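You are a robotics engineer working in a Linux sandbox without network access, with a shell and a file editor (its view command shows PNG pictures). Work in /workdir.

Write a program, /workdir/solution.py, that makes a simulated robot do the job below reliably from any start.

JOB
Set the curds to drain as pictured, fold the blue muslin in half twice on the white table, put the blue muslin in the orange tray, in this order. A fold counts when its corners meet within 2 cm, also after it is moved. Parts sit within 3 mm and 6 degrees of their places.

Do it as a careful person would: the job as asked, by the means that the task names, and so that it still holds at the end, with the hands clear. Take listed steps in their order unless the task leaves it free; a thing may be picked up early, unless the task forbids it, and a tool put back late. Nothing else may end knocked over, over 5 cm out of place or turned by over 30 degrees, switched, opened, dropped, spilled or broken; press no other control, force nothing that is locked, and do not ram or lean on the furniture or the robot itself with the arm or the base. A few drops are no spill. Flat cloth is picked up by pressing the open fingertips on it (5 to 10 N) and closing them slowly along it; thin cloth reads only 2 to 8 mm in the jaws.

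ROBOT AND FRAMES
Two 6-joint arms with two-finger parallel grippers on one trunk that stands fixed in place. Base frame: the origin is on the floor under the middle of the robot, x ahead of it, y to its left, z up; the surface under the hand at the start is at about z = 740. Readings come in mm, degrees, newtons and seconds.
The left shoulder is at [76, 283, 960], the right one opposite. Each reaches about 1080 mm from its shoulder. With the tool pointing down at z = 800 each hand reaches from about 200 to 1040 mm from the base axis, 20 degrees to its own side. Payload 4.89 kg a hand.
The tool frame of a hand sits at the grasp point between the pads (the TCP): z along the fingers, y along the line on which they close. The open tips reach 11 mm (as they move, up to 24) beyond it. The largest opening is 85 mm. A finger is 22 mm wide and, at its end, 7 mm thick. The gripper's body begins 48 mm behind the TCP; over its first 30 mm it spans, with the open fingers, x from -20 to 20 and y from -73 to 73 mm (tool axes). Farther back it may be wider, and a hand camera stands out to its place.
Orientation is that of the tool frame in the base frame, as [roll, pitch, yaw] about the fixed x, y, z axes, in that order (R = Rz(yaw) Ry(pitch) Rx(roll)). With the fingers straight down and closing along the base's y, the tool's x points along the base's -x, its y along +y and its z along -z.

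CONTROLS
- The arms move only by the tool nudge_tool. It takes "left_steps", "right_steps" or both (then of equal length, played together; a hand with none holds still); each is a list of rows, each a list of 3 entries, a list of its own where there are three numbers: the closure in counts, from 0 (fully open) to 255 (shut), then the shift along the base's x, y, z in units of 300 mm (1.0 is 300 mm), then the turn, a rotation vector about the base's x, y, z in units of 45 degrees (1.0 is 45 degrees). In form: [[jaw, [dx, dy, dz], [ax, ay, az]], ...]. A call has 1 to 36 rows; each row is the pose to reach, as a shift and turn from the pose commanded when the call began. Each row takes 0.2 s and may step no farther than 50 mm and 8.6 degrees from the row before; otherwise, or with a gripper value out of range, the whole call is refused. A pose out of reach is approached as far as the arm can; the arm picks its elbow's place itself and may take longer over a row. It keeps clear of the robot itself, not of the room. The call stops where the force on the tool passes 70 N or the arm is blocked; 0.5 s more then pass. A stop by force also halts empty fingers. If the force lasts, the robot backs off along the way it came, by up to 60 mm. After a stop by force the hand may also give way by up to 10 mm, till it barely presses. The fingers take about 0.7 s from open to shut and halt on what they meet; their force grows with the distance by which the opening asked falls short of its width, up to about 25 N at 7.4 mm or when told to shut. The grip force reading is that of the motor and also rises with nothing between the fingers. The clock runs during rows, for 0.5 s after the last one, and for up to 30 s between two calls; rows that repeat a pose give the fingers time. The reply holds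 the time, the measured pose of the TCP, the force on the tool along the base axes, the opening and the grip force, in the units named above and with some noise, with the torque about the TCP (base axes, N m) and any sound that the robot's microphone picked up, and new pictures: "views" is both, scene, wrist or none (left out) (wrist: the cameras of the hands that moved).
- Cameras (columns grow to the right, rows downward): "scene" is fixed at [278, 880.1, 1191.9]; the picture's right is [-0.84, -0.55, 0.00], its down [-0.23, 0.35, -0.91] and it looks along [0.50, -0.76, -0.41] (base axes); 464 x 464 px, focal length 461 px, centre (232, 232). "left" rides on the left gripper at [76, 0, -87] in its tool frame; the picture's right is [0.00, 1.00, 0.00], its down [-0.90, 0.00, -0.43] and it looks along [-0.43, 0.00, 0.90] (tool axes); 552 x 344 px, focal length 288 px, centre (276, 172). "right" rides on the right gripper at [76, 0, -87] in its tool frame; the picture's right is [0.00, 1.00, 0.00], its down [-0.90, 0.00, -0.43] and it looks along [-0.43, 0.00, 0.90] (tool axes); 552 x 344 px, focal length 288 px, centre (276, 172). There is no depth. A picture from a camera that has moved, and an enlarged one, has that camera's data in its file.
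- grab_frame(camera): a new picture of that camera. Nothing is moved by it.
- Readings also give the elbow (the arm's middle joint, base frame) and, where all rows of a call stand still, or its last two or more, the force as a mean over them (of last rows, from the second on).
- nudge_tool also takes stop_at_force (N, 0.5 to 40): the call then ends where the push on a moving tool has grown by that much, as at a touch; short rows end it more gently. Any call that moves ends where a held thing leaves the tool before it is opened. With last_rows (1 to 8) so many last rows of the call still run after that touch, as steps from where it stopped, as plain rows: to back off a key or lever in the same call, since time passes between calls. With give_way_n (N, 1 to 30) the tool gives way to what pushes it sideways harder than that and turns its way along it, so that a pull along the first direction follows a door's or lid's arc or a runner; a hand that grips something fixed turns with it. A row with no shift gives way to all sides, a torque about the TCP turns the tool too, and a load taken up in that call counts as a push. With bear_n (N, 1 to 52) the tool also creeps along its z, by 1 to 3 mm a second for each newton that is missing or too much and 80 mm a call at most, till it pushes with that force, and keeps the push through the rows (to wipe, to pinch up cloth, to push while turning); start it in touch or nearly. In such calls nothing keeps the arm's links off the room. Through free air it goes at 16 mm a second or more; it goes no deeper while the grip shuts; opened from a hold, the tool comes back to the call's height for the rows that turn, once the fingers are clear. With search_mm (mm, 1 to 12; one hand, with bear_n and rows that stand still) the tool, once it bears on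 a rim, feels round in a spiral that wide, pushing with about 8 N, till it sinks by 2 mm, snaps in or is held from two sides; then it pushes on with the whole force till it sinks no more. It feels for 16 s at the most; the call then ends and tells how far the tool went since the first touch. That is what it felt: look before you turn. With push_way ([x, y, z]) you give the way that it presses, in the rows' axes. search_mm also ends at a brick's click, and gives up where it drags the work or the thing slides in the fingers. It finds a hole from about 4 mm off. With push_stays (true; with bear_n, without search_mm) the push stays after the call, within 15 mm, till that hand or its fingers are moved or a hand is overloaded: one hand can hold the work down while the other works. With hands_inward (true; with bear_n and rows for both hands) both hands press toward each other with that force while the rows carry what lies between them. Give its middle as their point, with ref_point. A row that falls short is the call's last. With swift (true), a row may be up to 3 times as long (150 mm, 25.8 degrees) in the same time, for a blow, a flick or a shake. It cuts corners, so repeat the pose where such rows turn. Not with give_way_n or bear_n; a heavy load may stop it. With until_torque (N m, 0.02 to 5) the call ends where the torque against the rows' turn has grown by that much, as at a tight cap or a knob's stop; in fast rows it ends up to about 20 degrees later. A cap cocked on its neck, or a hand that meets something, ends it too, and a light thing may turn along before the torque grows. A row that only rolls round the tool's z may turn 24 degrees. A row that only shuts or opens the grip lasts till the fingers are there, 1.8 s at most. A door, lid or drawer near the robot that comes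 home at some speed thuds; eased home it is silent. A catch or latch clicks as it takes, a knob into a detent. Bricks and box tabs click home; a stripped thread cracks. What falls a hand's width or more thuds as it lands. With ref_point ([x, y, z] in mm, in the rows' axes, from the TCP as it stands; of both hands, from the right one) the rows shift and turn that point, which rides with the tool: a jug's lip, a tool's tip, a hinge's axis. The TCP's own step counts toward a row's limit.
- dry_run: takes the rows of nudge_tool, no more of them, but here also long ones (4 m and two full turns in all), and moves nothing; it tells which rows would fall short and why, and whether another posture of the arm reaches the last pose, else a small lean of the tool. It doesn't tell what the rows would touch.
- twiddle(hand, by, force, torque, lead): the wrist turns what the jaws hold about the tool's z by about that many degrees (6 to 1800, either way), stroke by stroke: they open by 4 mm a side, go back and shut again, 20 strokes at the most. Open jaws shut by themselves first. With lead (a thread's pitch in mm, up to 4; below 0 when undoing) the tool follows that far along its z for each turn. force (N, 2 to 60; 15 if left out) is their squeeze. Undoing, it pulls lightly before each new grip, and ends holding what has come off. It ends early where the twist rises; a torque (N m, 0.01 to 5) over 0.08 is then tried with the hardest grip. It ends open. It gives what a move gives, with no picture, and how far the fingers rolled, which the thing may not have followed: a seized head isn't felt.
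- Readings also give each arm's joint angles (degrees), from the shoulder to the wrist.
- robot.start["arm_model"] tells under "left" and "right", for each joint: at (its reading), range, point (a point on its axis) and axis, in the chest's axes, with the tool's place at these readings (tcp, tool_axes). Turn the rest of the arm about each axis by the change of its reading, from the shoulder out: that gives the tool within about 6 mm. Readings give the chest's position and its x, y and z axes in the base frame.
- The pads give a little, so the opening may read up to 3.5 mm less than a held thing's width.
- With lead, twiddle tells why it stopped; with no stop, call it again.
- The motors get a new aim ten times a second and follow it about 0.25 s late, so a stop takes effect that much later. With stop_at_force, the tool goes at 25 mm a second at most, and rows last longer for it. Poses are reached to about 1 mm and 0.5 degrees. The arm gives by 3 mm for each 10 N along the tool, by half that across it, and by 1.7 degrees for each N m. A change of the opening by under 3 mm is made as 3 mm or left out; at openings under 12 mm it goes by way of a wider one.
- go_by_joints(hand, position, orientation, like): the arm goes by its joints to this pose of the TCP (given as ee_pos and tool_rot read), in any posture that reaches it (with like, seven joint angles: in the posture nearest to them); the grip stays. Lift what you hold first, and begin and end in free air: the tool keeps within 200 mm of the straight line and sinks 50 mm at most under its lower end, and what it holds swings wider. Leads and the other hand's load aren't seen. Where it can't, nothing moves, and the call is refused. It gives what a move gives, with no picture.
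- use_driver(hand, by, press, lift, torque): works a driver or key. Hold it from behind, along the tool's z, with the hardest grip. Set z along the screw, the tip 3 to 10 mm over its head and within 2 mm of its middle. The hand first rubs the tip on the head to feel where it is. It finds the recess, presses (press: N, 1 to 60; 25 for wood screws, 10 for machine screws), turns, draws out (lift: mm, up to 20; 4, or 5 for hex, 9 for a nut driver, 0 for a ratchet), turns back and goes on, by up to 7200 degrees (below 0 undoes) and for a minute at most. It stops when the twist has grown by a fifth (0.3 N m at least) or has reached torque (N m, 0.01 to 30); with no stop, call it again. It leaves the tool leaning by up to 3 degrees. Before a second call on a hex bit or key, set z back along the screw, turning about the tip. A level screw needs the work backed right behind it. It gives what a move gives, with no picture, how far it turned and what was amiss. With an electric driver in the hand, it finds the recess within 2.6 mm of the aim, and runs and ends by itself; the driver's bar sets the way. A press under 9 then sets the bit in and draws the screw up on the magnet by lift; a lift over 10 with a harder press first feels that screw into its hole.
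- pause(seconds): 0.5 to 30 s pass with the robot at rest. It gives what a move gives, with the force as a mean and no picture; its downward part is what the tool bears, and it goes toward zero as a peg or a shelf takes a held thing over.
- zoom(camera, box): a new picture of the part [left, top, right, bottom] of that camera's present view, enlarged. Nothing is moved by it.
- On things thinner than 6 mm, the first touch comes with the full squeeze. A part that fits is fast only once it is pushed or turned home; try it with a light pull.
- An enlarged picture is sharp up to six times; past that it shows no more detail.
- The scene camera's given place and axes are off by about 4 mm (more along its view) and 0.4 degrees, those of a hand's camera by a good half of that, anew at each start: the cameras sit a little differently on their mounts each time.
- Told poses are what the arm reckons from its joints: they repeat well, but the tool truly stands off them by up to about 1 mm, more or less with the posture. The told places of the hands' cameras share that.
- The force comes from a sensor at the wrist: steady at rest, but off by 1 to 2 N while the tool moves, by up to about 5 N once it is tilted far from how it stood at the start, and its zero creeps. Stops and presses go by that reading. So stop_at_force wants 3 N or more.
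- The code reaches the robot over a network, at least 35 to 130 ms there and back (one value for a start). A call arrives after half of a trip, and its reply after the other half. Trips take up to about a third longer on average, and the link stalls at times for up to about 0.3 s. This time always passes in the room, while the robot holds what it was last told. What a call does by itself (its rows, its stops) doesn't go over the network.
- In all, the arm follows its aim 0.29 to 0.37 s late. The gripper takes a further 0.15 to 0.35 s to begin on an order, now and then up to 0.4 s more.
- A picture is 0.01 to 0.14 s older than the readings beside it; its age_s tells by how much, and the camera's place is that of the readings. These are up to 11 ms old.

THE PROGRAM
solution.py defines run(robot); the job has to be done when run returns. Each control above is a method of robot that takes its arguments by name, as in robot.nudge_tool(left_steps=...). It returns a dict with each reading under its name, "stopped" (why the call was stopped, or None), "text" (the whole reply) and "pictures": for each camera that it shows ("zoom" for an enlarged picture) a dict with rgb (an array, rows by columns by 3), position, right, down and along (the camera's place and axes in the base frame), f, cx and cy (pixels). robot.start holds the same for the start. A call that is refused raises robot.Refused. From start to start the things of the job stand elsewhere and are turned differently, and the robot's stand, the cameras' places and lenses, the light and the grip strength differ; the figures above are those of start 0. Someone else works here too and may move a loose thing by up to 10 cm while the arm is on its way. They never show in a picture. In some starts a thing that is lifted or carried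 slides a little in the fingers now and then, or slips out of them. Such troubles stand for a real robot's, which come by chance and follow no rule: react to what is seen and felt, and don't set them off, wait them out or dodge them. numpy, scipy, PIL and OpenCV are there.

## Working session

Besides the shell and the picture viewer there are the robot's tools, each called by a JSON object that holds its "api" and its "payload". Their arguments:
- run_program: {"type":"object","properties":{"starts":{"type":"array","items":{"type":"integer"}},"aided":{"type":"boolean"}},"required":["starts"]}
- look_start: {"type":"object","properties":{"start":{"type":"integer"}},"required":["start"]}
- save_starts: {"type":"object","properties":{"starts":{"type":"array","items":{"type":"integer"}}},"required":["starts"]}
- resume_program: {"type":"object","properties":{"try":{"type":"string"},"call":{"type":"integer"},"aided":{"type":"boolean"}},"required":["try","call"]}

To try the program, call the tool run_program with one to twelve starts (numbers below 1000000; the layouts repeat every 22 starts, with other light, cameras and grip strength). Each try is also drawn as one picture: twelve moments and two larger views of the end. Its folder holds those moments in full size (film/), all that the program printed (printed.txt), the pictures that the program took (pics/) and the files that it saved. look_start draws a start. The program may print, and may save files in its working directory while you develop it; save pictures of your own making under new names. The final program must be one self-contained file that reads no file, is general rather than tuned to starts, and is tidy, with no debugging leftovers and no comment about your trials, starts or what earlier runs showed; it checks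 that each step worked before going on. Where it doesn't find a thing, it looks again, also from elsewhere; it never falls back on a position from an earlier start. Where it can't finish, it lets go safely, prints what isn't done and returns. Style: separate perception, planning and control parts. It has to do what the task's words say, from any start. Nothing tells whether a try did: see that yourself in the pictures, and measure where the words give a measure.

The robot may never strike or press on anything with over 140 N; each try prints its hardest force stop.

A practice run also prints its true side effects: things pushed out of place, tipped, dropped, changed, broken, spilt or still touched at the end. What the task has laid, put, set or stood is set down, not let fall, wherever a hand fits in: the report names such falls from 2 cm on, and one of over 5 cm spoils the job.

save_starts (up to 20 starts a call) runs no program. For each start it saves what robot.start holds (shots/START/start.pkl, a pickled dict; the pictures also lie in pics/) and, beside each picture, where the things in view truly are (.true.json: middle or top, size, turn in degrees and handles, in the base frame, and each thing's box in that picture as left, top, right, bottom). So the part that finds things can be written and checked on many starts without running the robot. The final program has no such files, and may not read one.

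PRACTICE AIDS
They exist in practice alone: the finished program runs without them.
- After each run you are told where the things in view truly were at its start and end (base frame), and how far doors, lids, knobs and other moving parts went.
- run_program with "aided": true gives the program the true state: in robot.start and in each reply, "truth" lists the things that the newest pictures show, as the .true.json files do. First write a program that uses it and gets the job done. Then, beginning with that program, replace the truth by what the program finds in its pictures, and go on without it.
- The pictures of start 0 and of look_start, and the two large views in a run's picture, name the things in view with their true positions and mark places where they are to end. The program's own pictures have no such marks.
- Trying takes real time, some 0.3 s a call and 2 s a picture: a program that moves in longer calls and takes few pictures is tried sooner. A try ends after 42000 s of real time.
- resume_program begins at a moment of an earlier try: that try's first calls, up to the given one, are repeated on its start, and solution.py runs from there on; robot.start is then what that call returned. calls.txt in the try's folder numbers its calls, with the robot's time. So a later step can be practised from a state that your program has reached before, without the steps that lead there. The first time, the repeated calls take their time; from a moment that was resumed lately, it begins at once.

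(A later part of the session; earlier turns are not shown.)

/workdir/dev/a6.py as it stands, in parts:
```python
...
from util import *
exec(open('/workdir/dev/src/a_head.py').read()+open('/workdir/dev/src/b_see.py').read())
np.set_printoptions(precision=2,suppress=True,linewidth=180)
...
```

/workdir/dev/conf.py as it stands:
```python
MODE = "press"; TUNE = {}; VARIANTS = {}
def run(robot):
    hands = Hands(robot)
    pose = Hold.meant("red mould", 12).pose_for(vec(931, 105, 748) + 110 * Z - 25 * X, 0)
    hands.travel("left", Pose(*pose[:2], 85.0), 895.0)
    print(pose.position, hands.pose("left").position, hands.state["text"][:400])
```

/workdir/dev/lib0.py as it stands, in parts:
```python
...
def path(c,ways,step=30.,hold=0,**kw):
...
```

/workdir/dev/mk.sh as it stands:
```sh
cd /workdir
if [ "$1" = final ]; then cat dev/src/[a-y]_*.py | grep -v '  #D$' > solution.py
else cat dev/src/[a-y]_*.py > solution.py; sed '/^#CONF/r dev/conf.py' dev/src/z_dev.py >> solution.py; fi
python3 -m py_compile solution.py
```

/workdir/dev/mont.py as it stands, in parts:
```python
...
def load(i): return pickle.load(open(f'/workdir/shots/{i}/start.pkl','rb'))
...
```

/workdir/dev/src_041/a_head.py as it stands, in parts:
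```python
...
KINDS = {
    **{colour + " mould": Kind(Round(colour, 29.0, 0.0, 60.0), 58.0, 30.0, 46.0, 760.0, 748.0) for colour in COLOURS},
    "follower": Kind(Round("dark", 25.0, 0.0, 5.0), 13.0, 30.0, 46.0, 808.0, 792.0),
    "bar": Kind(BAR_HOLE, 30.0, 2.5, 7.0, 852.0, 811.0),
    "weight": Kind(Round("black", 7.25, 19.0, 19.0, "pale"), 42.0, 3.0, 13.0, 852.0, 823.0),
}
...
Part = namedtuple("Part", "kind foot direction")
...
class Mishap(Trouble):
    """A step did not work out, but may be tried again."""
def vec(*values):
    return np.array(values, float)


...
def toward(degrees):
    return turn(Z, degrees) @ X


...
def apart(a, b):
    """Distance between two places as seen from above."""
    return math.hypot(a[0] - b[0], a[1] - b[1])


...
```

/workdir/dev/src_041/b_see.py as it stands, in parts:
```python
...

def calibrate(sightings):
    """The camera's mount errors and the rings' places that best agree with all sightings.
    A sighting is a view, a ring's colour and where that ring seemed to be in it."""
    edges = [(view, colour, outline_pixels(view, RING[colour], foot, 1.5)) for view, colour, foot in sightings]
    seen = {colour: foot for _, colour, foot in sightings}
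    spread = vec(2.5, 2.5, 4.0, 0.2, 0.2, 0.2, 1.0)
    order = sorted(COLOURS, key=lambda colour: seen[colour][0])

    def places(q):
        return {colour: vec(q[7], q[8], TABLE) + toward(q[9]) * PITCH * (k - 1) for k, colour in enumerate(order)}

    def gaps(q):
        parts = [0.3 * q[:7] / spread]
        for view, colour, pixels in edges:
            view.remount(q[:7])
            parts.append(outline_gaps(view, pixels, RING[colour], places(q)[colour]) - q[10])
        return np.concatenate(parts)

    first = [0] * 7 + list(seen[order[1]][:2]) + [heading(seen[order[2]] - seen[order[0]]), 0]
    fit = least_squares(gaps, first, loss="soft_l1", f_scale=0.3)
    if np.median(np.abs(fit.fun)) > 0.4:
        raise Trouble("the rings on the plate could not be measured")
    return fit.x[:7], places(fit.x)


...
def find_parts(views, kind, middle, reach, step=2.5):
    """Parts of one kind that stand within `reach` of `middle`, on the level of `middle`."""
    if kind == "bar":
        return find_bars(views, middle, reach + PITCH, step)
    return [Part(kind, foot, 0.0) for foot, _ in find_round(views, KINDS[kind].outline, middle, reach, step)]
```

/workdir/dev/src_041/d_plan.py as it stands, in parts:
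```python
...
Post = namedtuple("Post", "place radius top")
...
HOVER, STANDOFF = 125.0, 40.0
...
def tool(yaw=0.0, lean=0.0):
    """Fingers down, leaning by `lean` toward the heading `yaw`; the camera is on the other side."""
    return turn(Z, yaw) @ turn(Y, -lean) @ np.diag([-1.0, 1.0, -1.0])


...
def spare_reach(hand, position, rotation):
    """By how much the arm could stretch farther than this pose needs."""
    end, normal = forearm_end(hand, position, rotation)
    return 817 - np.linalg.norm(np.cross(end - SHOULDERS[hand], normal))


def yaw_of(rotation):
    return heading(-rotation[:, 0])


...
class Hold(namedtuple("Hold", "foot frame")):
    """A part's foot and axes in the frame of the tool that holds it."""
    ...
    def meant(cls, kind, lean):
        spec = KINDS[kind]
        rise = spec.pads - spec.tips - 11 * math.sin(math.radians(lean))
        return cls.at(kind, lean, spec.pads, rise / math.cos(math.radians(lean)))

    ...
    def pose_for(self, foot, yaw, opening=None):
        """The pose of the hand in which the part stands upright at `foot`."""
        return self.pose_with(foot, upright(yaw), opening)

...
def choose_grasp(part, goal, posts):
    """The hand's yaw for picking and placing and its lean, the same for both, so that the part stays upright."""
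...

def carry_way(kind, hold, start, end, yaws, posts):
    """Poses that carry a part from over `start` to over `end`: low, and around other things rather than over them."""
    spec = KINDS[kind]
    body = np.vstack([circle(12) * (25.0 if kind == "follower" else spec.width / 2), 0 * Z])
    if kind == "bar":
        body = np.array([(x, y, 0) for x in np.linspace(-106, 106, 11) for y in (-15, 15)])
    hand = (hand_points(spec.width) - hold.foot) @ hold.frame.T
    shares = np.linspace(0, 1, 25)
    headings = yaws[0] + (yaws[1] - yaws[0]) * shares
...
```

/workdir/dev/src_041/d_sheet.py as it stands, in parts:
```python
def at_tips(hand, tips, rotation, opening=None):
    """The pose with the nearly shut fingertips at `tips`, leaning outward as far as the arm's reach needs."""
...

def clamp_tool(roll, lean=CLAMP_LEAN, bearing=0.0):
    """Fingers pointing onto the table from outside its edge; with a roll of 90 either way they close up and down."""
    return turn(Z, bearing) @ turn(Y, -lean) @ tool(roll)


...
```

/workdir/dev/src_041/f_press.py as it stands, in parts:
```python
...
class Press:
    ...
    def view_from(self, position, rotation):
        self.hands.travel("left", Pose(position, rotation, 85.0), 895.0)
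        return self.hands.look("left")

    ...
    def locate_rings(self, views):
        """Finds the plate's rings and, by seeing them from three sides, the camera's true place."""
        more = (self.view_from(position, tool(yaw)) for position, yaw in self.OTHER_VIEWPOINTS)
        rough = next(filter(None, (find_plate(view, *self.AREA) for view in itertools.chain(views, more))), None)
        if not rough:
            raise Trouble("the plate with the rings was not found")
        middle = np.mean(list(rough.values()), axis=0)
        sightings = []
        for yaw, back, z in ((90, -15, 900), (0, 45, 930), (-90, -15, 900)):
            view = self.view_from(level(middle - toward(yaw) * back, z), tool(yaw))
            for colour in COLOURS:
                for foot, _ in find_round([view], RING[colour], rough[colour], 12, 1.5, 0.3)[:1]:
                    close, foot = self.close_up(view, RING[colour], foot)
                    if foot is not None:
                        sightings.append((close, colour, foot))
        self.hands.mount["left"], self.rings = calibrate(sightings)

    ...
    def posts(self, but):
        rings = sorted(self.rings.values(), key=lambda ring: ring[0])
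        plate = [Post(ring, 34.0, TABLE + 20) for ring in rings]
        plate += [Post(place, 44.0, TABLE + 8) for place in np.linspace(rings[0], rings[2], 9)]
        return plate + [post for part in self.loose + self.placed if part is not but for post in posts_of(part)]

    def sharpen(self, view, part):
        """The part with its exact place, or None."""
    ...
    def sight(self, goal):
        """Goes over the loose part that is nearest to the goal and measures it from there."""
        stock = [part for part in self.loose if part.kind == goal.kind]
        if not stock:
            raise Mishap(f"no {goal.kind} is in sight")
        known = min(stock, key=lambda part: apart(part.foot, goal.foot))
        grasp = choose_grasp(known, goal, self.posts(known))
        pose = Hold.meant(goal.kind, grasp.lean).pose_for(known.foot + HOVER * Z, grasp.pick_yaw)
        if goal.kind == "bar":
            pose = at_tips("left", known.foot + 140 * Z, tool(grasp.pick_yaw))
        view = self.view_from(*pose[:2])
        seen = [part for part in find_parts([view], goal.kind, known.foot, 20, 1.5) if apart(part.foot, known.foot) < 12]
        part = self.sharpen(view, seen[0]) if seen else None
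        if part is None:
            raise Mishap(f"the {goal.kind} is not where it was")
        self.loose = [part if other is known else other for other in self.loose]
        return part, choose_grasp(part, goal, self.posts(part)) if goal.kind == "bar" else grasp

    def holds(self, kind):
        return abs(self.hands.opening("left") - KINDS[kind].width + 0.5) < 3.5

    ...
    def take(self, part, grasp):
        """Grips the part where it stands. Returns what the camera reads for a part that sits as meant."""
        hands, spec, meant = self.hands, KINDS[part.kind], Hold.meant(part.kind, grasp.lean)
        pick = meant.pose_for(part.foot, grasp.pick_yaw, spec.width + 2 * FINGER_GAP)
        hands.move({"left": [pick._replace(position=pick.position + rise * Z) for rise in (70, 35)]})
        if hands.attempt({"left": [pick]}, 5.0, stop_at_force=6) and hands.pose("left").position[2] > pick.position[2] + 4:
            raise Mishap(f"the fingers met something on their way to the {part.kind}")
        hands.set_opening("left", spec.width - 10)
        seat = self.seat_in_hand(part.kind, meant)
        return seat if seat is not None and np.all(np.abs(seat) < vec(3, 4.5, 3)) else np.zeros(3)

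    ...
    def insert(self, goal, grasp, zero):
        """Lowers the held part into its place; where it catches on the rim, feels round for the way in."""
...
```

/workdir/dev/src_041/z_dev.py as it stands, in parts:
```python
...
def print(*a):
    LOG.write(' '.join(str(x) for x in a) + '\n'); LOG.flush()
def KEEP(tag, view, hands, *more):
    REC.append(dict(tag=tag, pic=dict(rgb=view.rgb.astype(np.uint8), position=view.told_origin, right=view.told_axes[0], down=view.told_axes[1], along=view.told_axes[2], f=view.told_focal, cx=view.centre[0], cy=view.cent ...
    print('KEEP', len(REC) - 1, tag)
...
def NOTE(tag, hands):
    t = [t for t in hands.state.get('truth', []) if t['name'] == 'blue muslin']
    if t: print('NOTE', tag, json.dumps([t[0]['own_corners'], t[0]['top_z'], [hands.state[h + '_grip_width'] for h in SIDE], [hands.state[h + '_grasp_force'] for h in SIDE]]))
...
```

```bash
cd /workdir; cp -r dev/src dev/src_043; python3 - <<'E'
p='dev/src/f_press.py'; s=open(p).read()
old=s[s.index('        pose = Hold.meant(goal.kind, grasp.lean).pose_for(known.foot + HOVER'):s.index('    def holds(self, kind)')]
new='''        for pose in sighting_poses(known, grasp):
            view = self.view_from(*pose[:2])
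            seen = [part for part in find_parts([view], goal.kind, known.foot, 20, 1.5) if apart(part.foot, known.foot) < 12]
            part = self.sharpen(view, seen[0]) if seen else None
            print("SIGHT", goal.kind, view.origin, bool(seen), part and part.foot)  #D
            if part:
                self.loose = [part if other is known else other for other in self.loose]
                return part, choose_grasp(part, goal, self.posts(part)) if goal.kind == "bar" else grasp
        raise Mishap(f"the {goal.kind} is not where it was")

'''
s=s.replace(old,new)
s=s.replace('for rise in (70, 35)]})','for rise in (HOVER, 70, 35)]})')
s=s.replace('''        self.hands.mount["left"], self.rings = calibrate(sightings)''','''        self.hands.mount["left"], self.rings = calibrate(sightings, rough)''')
open(p,'w').write(s)

p='dev/src/b_see.py'; s=open(p).read()
s=s.replace('def calibrate(sightings):','def calibrate(sightings, rough):')
s=s.replace('''    seen = {colour: foot for _, colour, foot in sightings}
''','''    seen = rough | {colour: foot for _, colour, foot in sightings}
''')
s=s.replace('''    if np.median(np.abs(fit.fun)) > 0.4:''','''    if len(sightings) < 3 or np.median(np.abs(fit.fun)) > 0.4:''')
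open(p,'w').write(s)

# at_tips is shared: move it next to the reach model
p='dev/src/d_sheet.py'; s=open(p).read()
block=s[:s.index('def clamp_tool')]; open(p,'w').write(s[len(block):])
p='dev/src/d_plan.py'; s=open(p).read()
s=s.replace('def yaw_of(rotation):',block+'def yaw_of(rotation):')
s=s.replace('def carry_way(','''def sighting_poses(part, grasp):
    """Poses from which a loose part may be measured, the best one first.

    A weight's hole is dark only when seen at a slant, and a leaning hand's camera does not see the whole bar.
    """
    def behind(distance, swing):
        yaw = grasp.pick_yaw - math.copysign(swing, grasp.pick_yaw)
        return at_tips("left", part.foot + 135 * Z - distance * toward(yaw), tool(yaw))

    if part.kind == "weight":
        return [behind(95, 0), behind(120, 45), behind(20, 70)]
    if part.kind == "bar":
        return [behind(0, 0), behind(0, 70)]
    over = Hold.meant(part.kind, grasp.lean).pose_for(part.foot + HOVER * Z, grasp.pick_yaw)
    return [over, behind(50, 60)]


def carry_way(''')
s=s.replace("part.foot + 135 * Z","part.foot + 140 * Z").replace("behind(95, 0), behind(120, 45)","behind(105, 0), behind(130, 45)")
open(p,'w').write(s)
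E
sh dev/mk.sh final; cat > dev/f3.py <<'E'
import sys,math; sys.path.insert(0,'/workdir/dev')
from rp import *
for kind,feet in (('weight',[(740,370),(850,440),(970,410),(1030,380),(700,180)]),('bar',[(650,250),(690,310)]),('follower',[(750,200),(1020,280)]),('red mould',[(652,107),(1019,203)])):
  for f in feet:
    part=S.Part(kind,S.vec(*f,740),-85.0); goal=S.Part(kind,S.vec(845,105,S.KINDS[kind].seat),0.0)
    g=S.choose_grasp(part,goal,[S.Post(S.vec(0,0,0),1,1)]); row=[]
    for pose in S.sighting_poses(part,g):
        o=pose.position+pose.rotation@S.vec(76,0,-87); A=np.array([[0,1,0],[-0.9,0,-0.43],[-0.43,0,0.9]])@pose.rotation.T
        d=A@(part.foot+19*S.Z-o); row.append((round(math.degrees(math.atan2(S.apart(o,part.foot),o[2]-759))),(S.vec(276,172)+288*d[:2]/d[2]).round().tolist(),round(S.spare_reach('left',*pose[:2])),round(pose.position[2])))
    print(kind,f,[round(float(x)) for x in g],row)
E
python3 dev/f3.py
```

```text
weight (740, 370) [0, 0, 0] [(38, [276.0, 235.0], 319, 904), (42, [276.0, 255.0], 308, 904), (22, [276.0, 157.0], 226, 904)]
weight (850, 440) [0, 0, 0] [(38, [276.0, 235.0], 215, 904), (42, [276.0, 255.0], 194, 904), (22, [276.0, 157.0], 119, 904)]
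weight (970, 410) [0, 0, 3] [(38, [276.0, 235.0], 99, 904), (42, [276.0, 255.0], 82, 904), (23, [271.0, 155.0], 12, 904)]
weight (1030, 380) [0, 0, 15] [(38, [276.0, 235.0], 39, 904), (42, [276.0, 255.0], 25, 904), (26, [244.0, 146.0], 10, 903)]
weight (700, 180) [0, 0, 0] [(38, [276.0, 235.0], 311, 904), (42, [276.0, 255.0], 328, 904), (22, [276.0, 157.0], 230, 904)]
bar (650, 250) [-85, 0, 0] [(18, [276.0, 135.0], 284, 904), (18, [276.0, 135.0], 284, 904)]
bar (690, 310) [-85, 0, 0] [(18, [276.0, 135.0], 260, 904), (18, [276.0, 135.0], 260, 904)]
follower (750, 200) [0, 0, 0] [(17, [276.0, 129.0], 173, 920), (29, [276.0, 187.0], 213, 904)]
follower (1020, 280) [0, 0, 18] [(25, [276.0, 74.0], 13, 922), (32, [257.0, 173.0], 15, 904)]
red mould (652, 107) [0, 0, 0] [(17, [276.0, 131.0], 227, 915), (29, [276.0, 187.0], 271, 904)]
red mould (1019, 203) [0, 0, 21] [(26, [276.0, 65.0], 10, 917), (33, [254.0, 168.0], 14, 903)]
```

```bash
cd /workdir; cat dev/conf_old.py; printf 'MODE = "press"; TUNE = {}; VARIANTS = {}\n' > dev/conf.py; sh dev/mk.sh
```

```text
MODE = "cloth"
TUNE = {}
VARIANTS = {}
```

{"api": "run_program", "payload": {"starts": [19,132,17], "aided": true}}

```text
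start 19: the program ran to its end; ended at 302 s after 198 calls; force stops 0; side effects: none; picture: runs/044_start19/film.png
truly, at the start (base frame, mm): green curd mould middle [842.0, 188.0, 770.0], turned -90.0 degrees; stemmed follower middle [767.0, 214.0, 770.0], turned -95.0 degrees; ring weight middle [837.0, 434.0, 750.0], turned -78.0 degrees; yellow curd mould middle [938.0, 184.0, 770.0], turned -117.0 degrees; stemmed follower middle [873.0, 330.0, 770.0], turned -93.0 degrees; ring weight middle [793.0, 367.0, 750.0], turned -107.0 degrees; red curd mould middle [666.0, 103.0, 770.0], turned -89.0 degrees; stemmed follower middle [965.0, 317.0, 770.0], turned -84.0 degrees; ring weight middle [969.0, 406.0, 750.0], turned -60.0 degrees; pressing bar middle [685.0, 270.0, 746.0], turned -86.0 degrees; blue muslin middle [836.0, -121.0, 740.0], its own corners [[681.0, 38.0, 741.0], [678.0, -265.0, 741.0], [982.0, -273.0, 741.0], [984.0, 30.0, 742.0]], 100% lying open; white table top [950.0, -70.0, 740.0], turned -90.0 degrees; cloth tray top [908.0, -440.0, 744.0], turned -88.0 degrees
truly, at the end (base frame, mm): green curd mould middle [759.0, 106.0, 778.0], turned -90.0 degrees; stemmed follower middle [931.0, 106.0, 822.0], turned -93.0 degrees; ring weight middle [759.0, 106.0, 833.0], turned -78.0 degrees; yellow curd mould middle [845.0, 106.0, 778.0], turned -117.0 degrees; stemmed follower middle [846.0, 106.0, 822.0], turned -93.0 degrees; ring weight middle [932.0, 106.0, 833.0], turned -107.0 degrees; red curd mould middle [931.0, 106.0, 778.0], turned -88.0 degrees; stemmed follower middle [759.0, 107.0, 822.0], turned -84.0 degrees; ring weight middle [846.0, 106.0, 833.0], turned -59.0 degrees; pressing bar middle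 [847.0, 107.0, 817.0], turned 0.0 degrees; blue muslin middle [836.0, -121.0, 740.0], its own corners [[681.0, 38.0, 741.0], [678.0, -265.0, 741.0], [982.0, -273.0, 741.0], [984.0, 30.0, 742.0]], 100% lying open; white table top [950.0, -70.0, 740.0], turned -90.0 degrees; cloth tray top [908.0, -440.0, 744.0], turned -88.0 degrees; orange tray middle [908.0, -440.0, 755.0], turned -88.0 degrees; leaflet middle [1132.0, 190.0, 873.0], turned -96.0 degrees

start 132: the program ran to its end; ended at 293 s after 205 calls; force stops 0; side effects: none; picture: runs/044_start132/film.png
truly, at the start (base frame, mm): green curd mould middle [851.0, 191.0, 770.0], turned -96.0 degrees; stemmed follower middle [787.0, 323.0, 770.0], turned -85.0 degrees; ring weight middle [772.0, 421.0, 750.0], turned -90.0 degrees; yellow curd mould middle [937.0, 200.0, 770.0], turned -91.0 degrees; stemmed follower middle [772.0, 215.0, 770.0], turned -77.0 degrees; ring weight middle [865.0, 404.0, 750.0], turned -60.0 degrees; red curd mould middle [652.0, 108.0, 770.0], turned -90.0 degrees; stemmed follower middle [888.0, 331.0, 770.0], turned -89.0 degrees; ring weight middle [954.0, 402.0, 750.0], turned -82.0 degrees; pressing bar middle [679.0, 297.0, 746.0], turned -73.0 degrees; blue muslin middle [836.0, -121.0, 740.0], its own corners [[681.0, 38.0, 741.0], [678.0, -265.0, 741.0], [982.0, -273.0, 741.0], [984.0, 30.0, 742.0]], 100% lying open; white table top [950.0, -70.0, 740.0], turned -90.0 degrees; cloth tray top [800.0, -435.0, 744.0], turned -72.0 degrees; orange tray middle [800.0, -435.0, 755.0], turned -72.0 degrees; leaflet middle [1096.0, 175.0, 873.0], turned -92.0 degrees
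truly, at the end (base frame, mm): green curd mould middle [759.0, 105.0, 778.0], turned -97.0 degrees; stemmed follower middle [845.0, 105.0, 822.0], turned -84.0 degrees; ring weight middle [759.0, 105.0, 833.0], turned -90.0 degrees; yellow curd mould middle [845.0, 105.0, 778.0], turned -91.0 degrees; stemmed follower middle [931.0, 106.0, 822.0], turned -78.0 degrees; ring weight middle [845.0, 105.0, 833.0], turned -56.0 degrees; red curd mould middle [931.0, 106.0, 778.0], turned -90.0 degrees; stemmed follower middle [759.0, 105.0, 822.0], turned -89.0 degrees; ring weight middle [930.0, 105.0, 833.0], turned -81.0 degrees; pressing bar middle [845.0, 106.0, 817.0], turned 0.0 degrees; blue muslin middle [836.0, -121.0, 740.0], its own corners [[681.0, 38.0, 741.0], [678.0, -265.0, 741.0], [982.0, -273.0, 741.0], [984.0, 30.0, 742.0]], 100% lying open; white table top [950.0, -70.0, 740.0], turned -90.0 degrees; cloth tray top [800.0, -435.0, 744.0], turned -72.0 degrees; orange tray middle [800.0, -435.0, 755.0], turned -72.0 degrees; leaflet middle [1096.0, 175.0, 873.0], turned -92.0 degrees

start 17: the program ran to its end; ended at 297 s after 206 calls; force stops 0; side effects: none; picture: runs/044_start17/film.png
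truly, at the start (base frame, mm): green curd mould middle [858.0, 189.0, 770.0], turned -109.0 degrees; stemmed follower middle [771.0, 282.0, 770.0], turned -84.0 degrees; ring weight middle [763.0, 414.0, 750.0], turned -58.0 degrees; yellow curd mould middle [947.0, 217.0, 770.0], turned -86.0 degrees; stemmed follower middle [874.0, 291.0, 770.0], turned -95.0 degrees; ring weight middle [867.0, 368.0, 750.0], turned -99.0 degrees; red curd mould middle [765.0, 209.0, 770.0], turned -88.0 degrees; stemmed follower middle [951.0, 325.0, 770.0], turned -69.0 degrees; ring weight middle [943.0, 411.0, 750.0], turned -102.0 degrees; pressing bar middle [665.0, 246.0, 746.0], turned -97.0 degrees; blue muslin middle [836.0, -121.0, 740.0], its own corners [[681.0, 38.0, 741.0], [678.0, -265.0, 741.0], [982.0, -273.0, 741.0], [984.0, 29.0, 742.0]], 100% lying open; white table top [950.0, -70.0, 740.0], turned -90.0 degrees; cloth tray top [794.0, -439.0, 744.0], turned -64.0 degrees; orange tray middle [794.0, -439.0, 755.0], turned -64.0 degrees
truly, at the end (base frame, mm): green curd mould middle [759.0, 105.0, 778.0], turned -108.0 degrees; stemmed follower middle [845.0, 105.0, 822.0], turned -85.0 degrees; ring weight middle [759.0, 105.0, 833.0], turned -58.0 degrees; yellow curd mould middle [845.0, 105.0, 778.0], turned -86.0 degrees; stemmed follower middle [931.0, 105.0, 822.0], turned -95.0 degrees; ring weight middle [932.0, 105.0, 833.0], turned -99.0 degrees; red curd mould middle [930.0, 105.0, 778.0], turned -88.0 degrees; stemmed follower middle [758.0, 105.0, 822.0], turned -69.0 degrees; ring weight middle [845.0, 105.0, 833.0], turned -101.0 degrees; pressing bar middle [846.0, 105.0, 817.0], turned 180.0 degrees; blue muslin middle [836.0,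 -121.0, 740.0], its own corners [[681.0, 38.0, 741.0], [678.0, -265.0, 741.0], [982.0, -273.0, 741.0], [984.0, 29.0, 742.0]], 100% lying open; white table top [950.0, -70.0, 740.0], turned -90.0 degrees; cloth tray top [794.0, -439.0, 744.0], turned -64.0 degrees; orange tray middle [794.0, -439.0, 755.0], turned -64.0 degrees; leaflet middle [1140.0, 190.0, 873.0], turned -77.0 degrees
```

```bash
cd /workdir; for s in 19 132 17; do echo == $s; grep -E "^(SIGHT weight|HELD weight|DEPTH2? weight|Trying|The job|Not done|Trace|RINGS)" runs/044_start$s/log.txt | cut -c1-170; done; python3 - <<'E'
import pickle
for s in (19,132,17):
    R=pickle.load(open('/workdir/runs/044_start%d/rec.pkl'%s,'rb'))
    print(s,[t['centre'][:2] for t in R[0]['truth'] if t['name']=='ring weight'])
E
```

```text
== 19
RINGS {'green': array([759.3, 106.6, 740. ]), 'yellow': array([845.3, 106.7, 740. ]), 'red': array([931.3, 106.8, 740. ])} [-1.3  0.6  2.5 -0.2 -0.3  0.1 -0.4] 10
Trying again: the follower is not in the fingers
SIGHT weight [613.1 365.6 989.6] True [792.8 368.2 740. ]
HELD weight [-0.3  0.5  0.7] 0.43
HELD weight [-0.3  0.3  0.7] 0.31
DEPTH weight -0.4
SIGHT weight [791.4 405.6 989.8] True [968.9 407.4 740. ]
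HELD weight [ 1.6 -0.9  0.4] 0.6
HELD weight [ 0.8 -0.9  0.8] 0.46
DEPTH weight 0.7
SIGHT weight [659.  434.2 989.8] True [838.5 434.8 740. ]
HELD weight [-0.9  1.1  0.7] 0.37
HELD weight [-1.1  0.9  0.4] 0.36
DEPTH weight -0.6
The job is done.
== 132
RINGS {'green': array([758.9, 105.3, 740. ]), 'yellow': array([844.9, 105.5, 740. ]), 'red': array([930.9, 105.8, 740. ])} [ 1.8 -0.7  0.1 -0.   0.1  0.1  0.1] 10
SIGHT weight [773.8 404.8 990.5] True [953.9 402.2 740. ]
HELD weight [-0.2  0.6 -0.1] 0.6
HELD weight [-0.2  0.4  0. ] 0.47
DEPTH weight -0.8
SIGHT weight [683.8 407.8 990.7] True [864.7 405.2 740. ]
HELD weight [0.4 0.7 0. ] 0.49
Trying again: stopped in row 17 (left hand): the held thing left the tool; the commanded pose is now the measured one
SIGHT weight [673.7 224.8 991. ] True [854.3 223.7 740. ]
HELD weight [ 0.5 -0.5  0. ] 0.43
HELD weight [ 0.5 -0.5  0. ] 0.4
DEPTH weight 0.1
SIGHT weight [591.8 424.6 991.2] True [771.7 421.5 740. ]
HELD weight [-0.2 -0.6  0. ] 0.51
HELD weight [ 0.1 -0.7  0. ] 0.57
DEPTH weight 0.1
The job is done.
== 17
RINGS {'green': array([758.9, 105.1, 740. ]), 'yellow': array([844.9, 105. , 740. ]), 'red': array([930.9, 105. , 740. ])} [-2.5 -0.6 -1.5  0.3  0.1  0.5  0.1] 10
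Trying again: stopped in row 14 (left hand): the held thing left the tool; the commanded pose is now the measured one
SIGHT weight [686.  365.8 992.5] True [867.  368.1 740. ]
HELD weight [0.2 0.1 0. ] 0.42
HELD weight [0.3 0.8 0. ] 0.46
DEPTH weight 0.1
SIGHT weight [760.9 407.7 992.1] True [942.8 410.7 740. ]
HELD weight [ 0.3 -0.3  0. ] 0.49
HELD weight [0.2 0.2 0. ] 0.39
DEPTH weight 0.3
SIGHT weight [580.9 413.  992.9] True [763.1 414.4 740. ]
HELD weight [0.  0.  0.4] 0.4
HELD weight [ 0.1 -0.3  0.4] 0.42
DEPTH weight -0.5
The job is done.
19 [[837.0, 434.0], [793.0, 367.0], [969.0, 406.0]]
132 [[772.0, 421.0], [865.0, 404.0], [954.0, 402.0]]
17 [[763.0, 414.0], [867.0, 368.0], [943.0, 411.0]]
```

```bash
cd /workdir; sh dev/mk.sh final; cp solution.py dev/final_045.py; cp -r dev/src dev/src_045; grep -c "#D\|KEEP\|NOTE\|MODE" solution.py
```

```text
0
```

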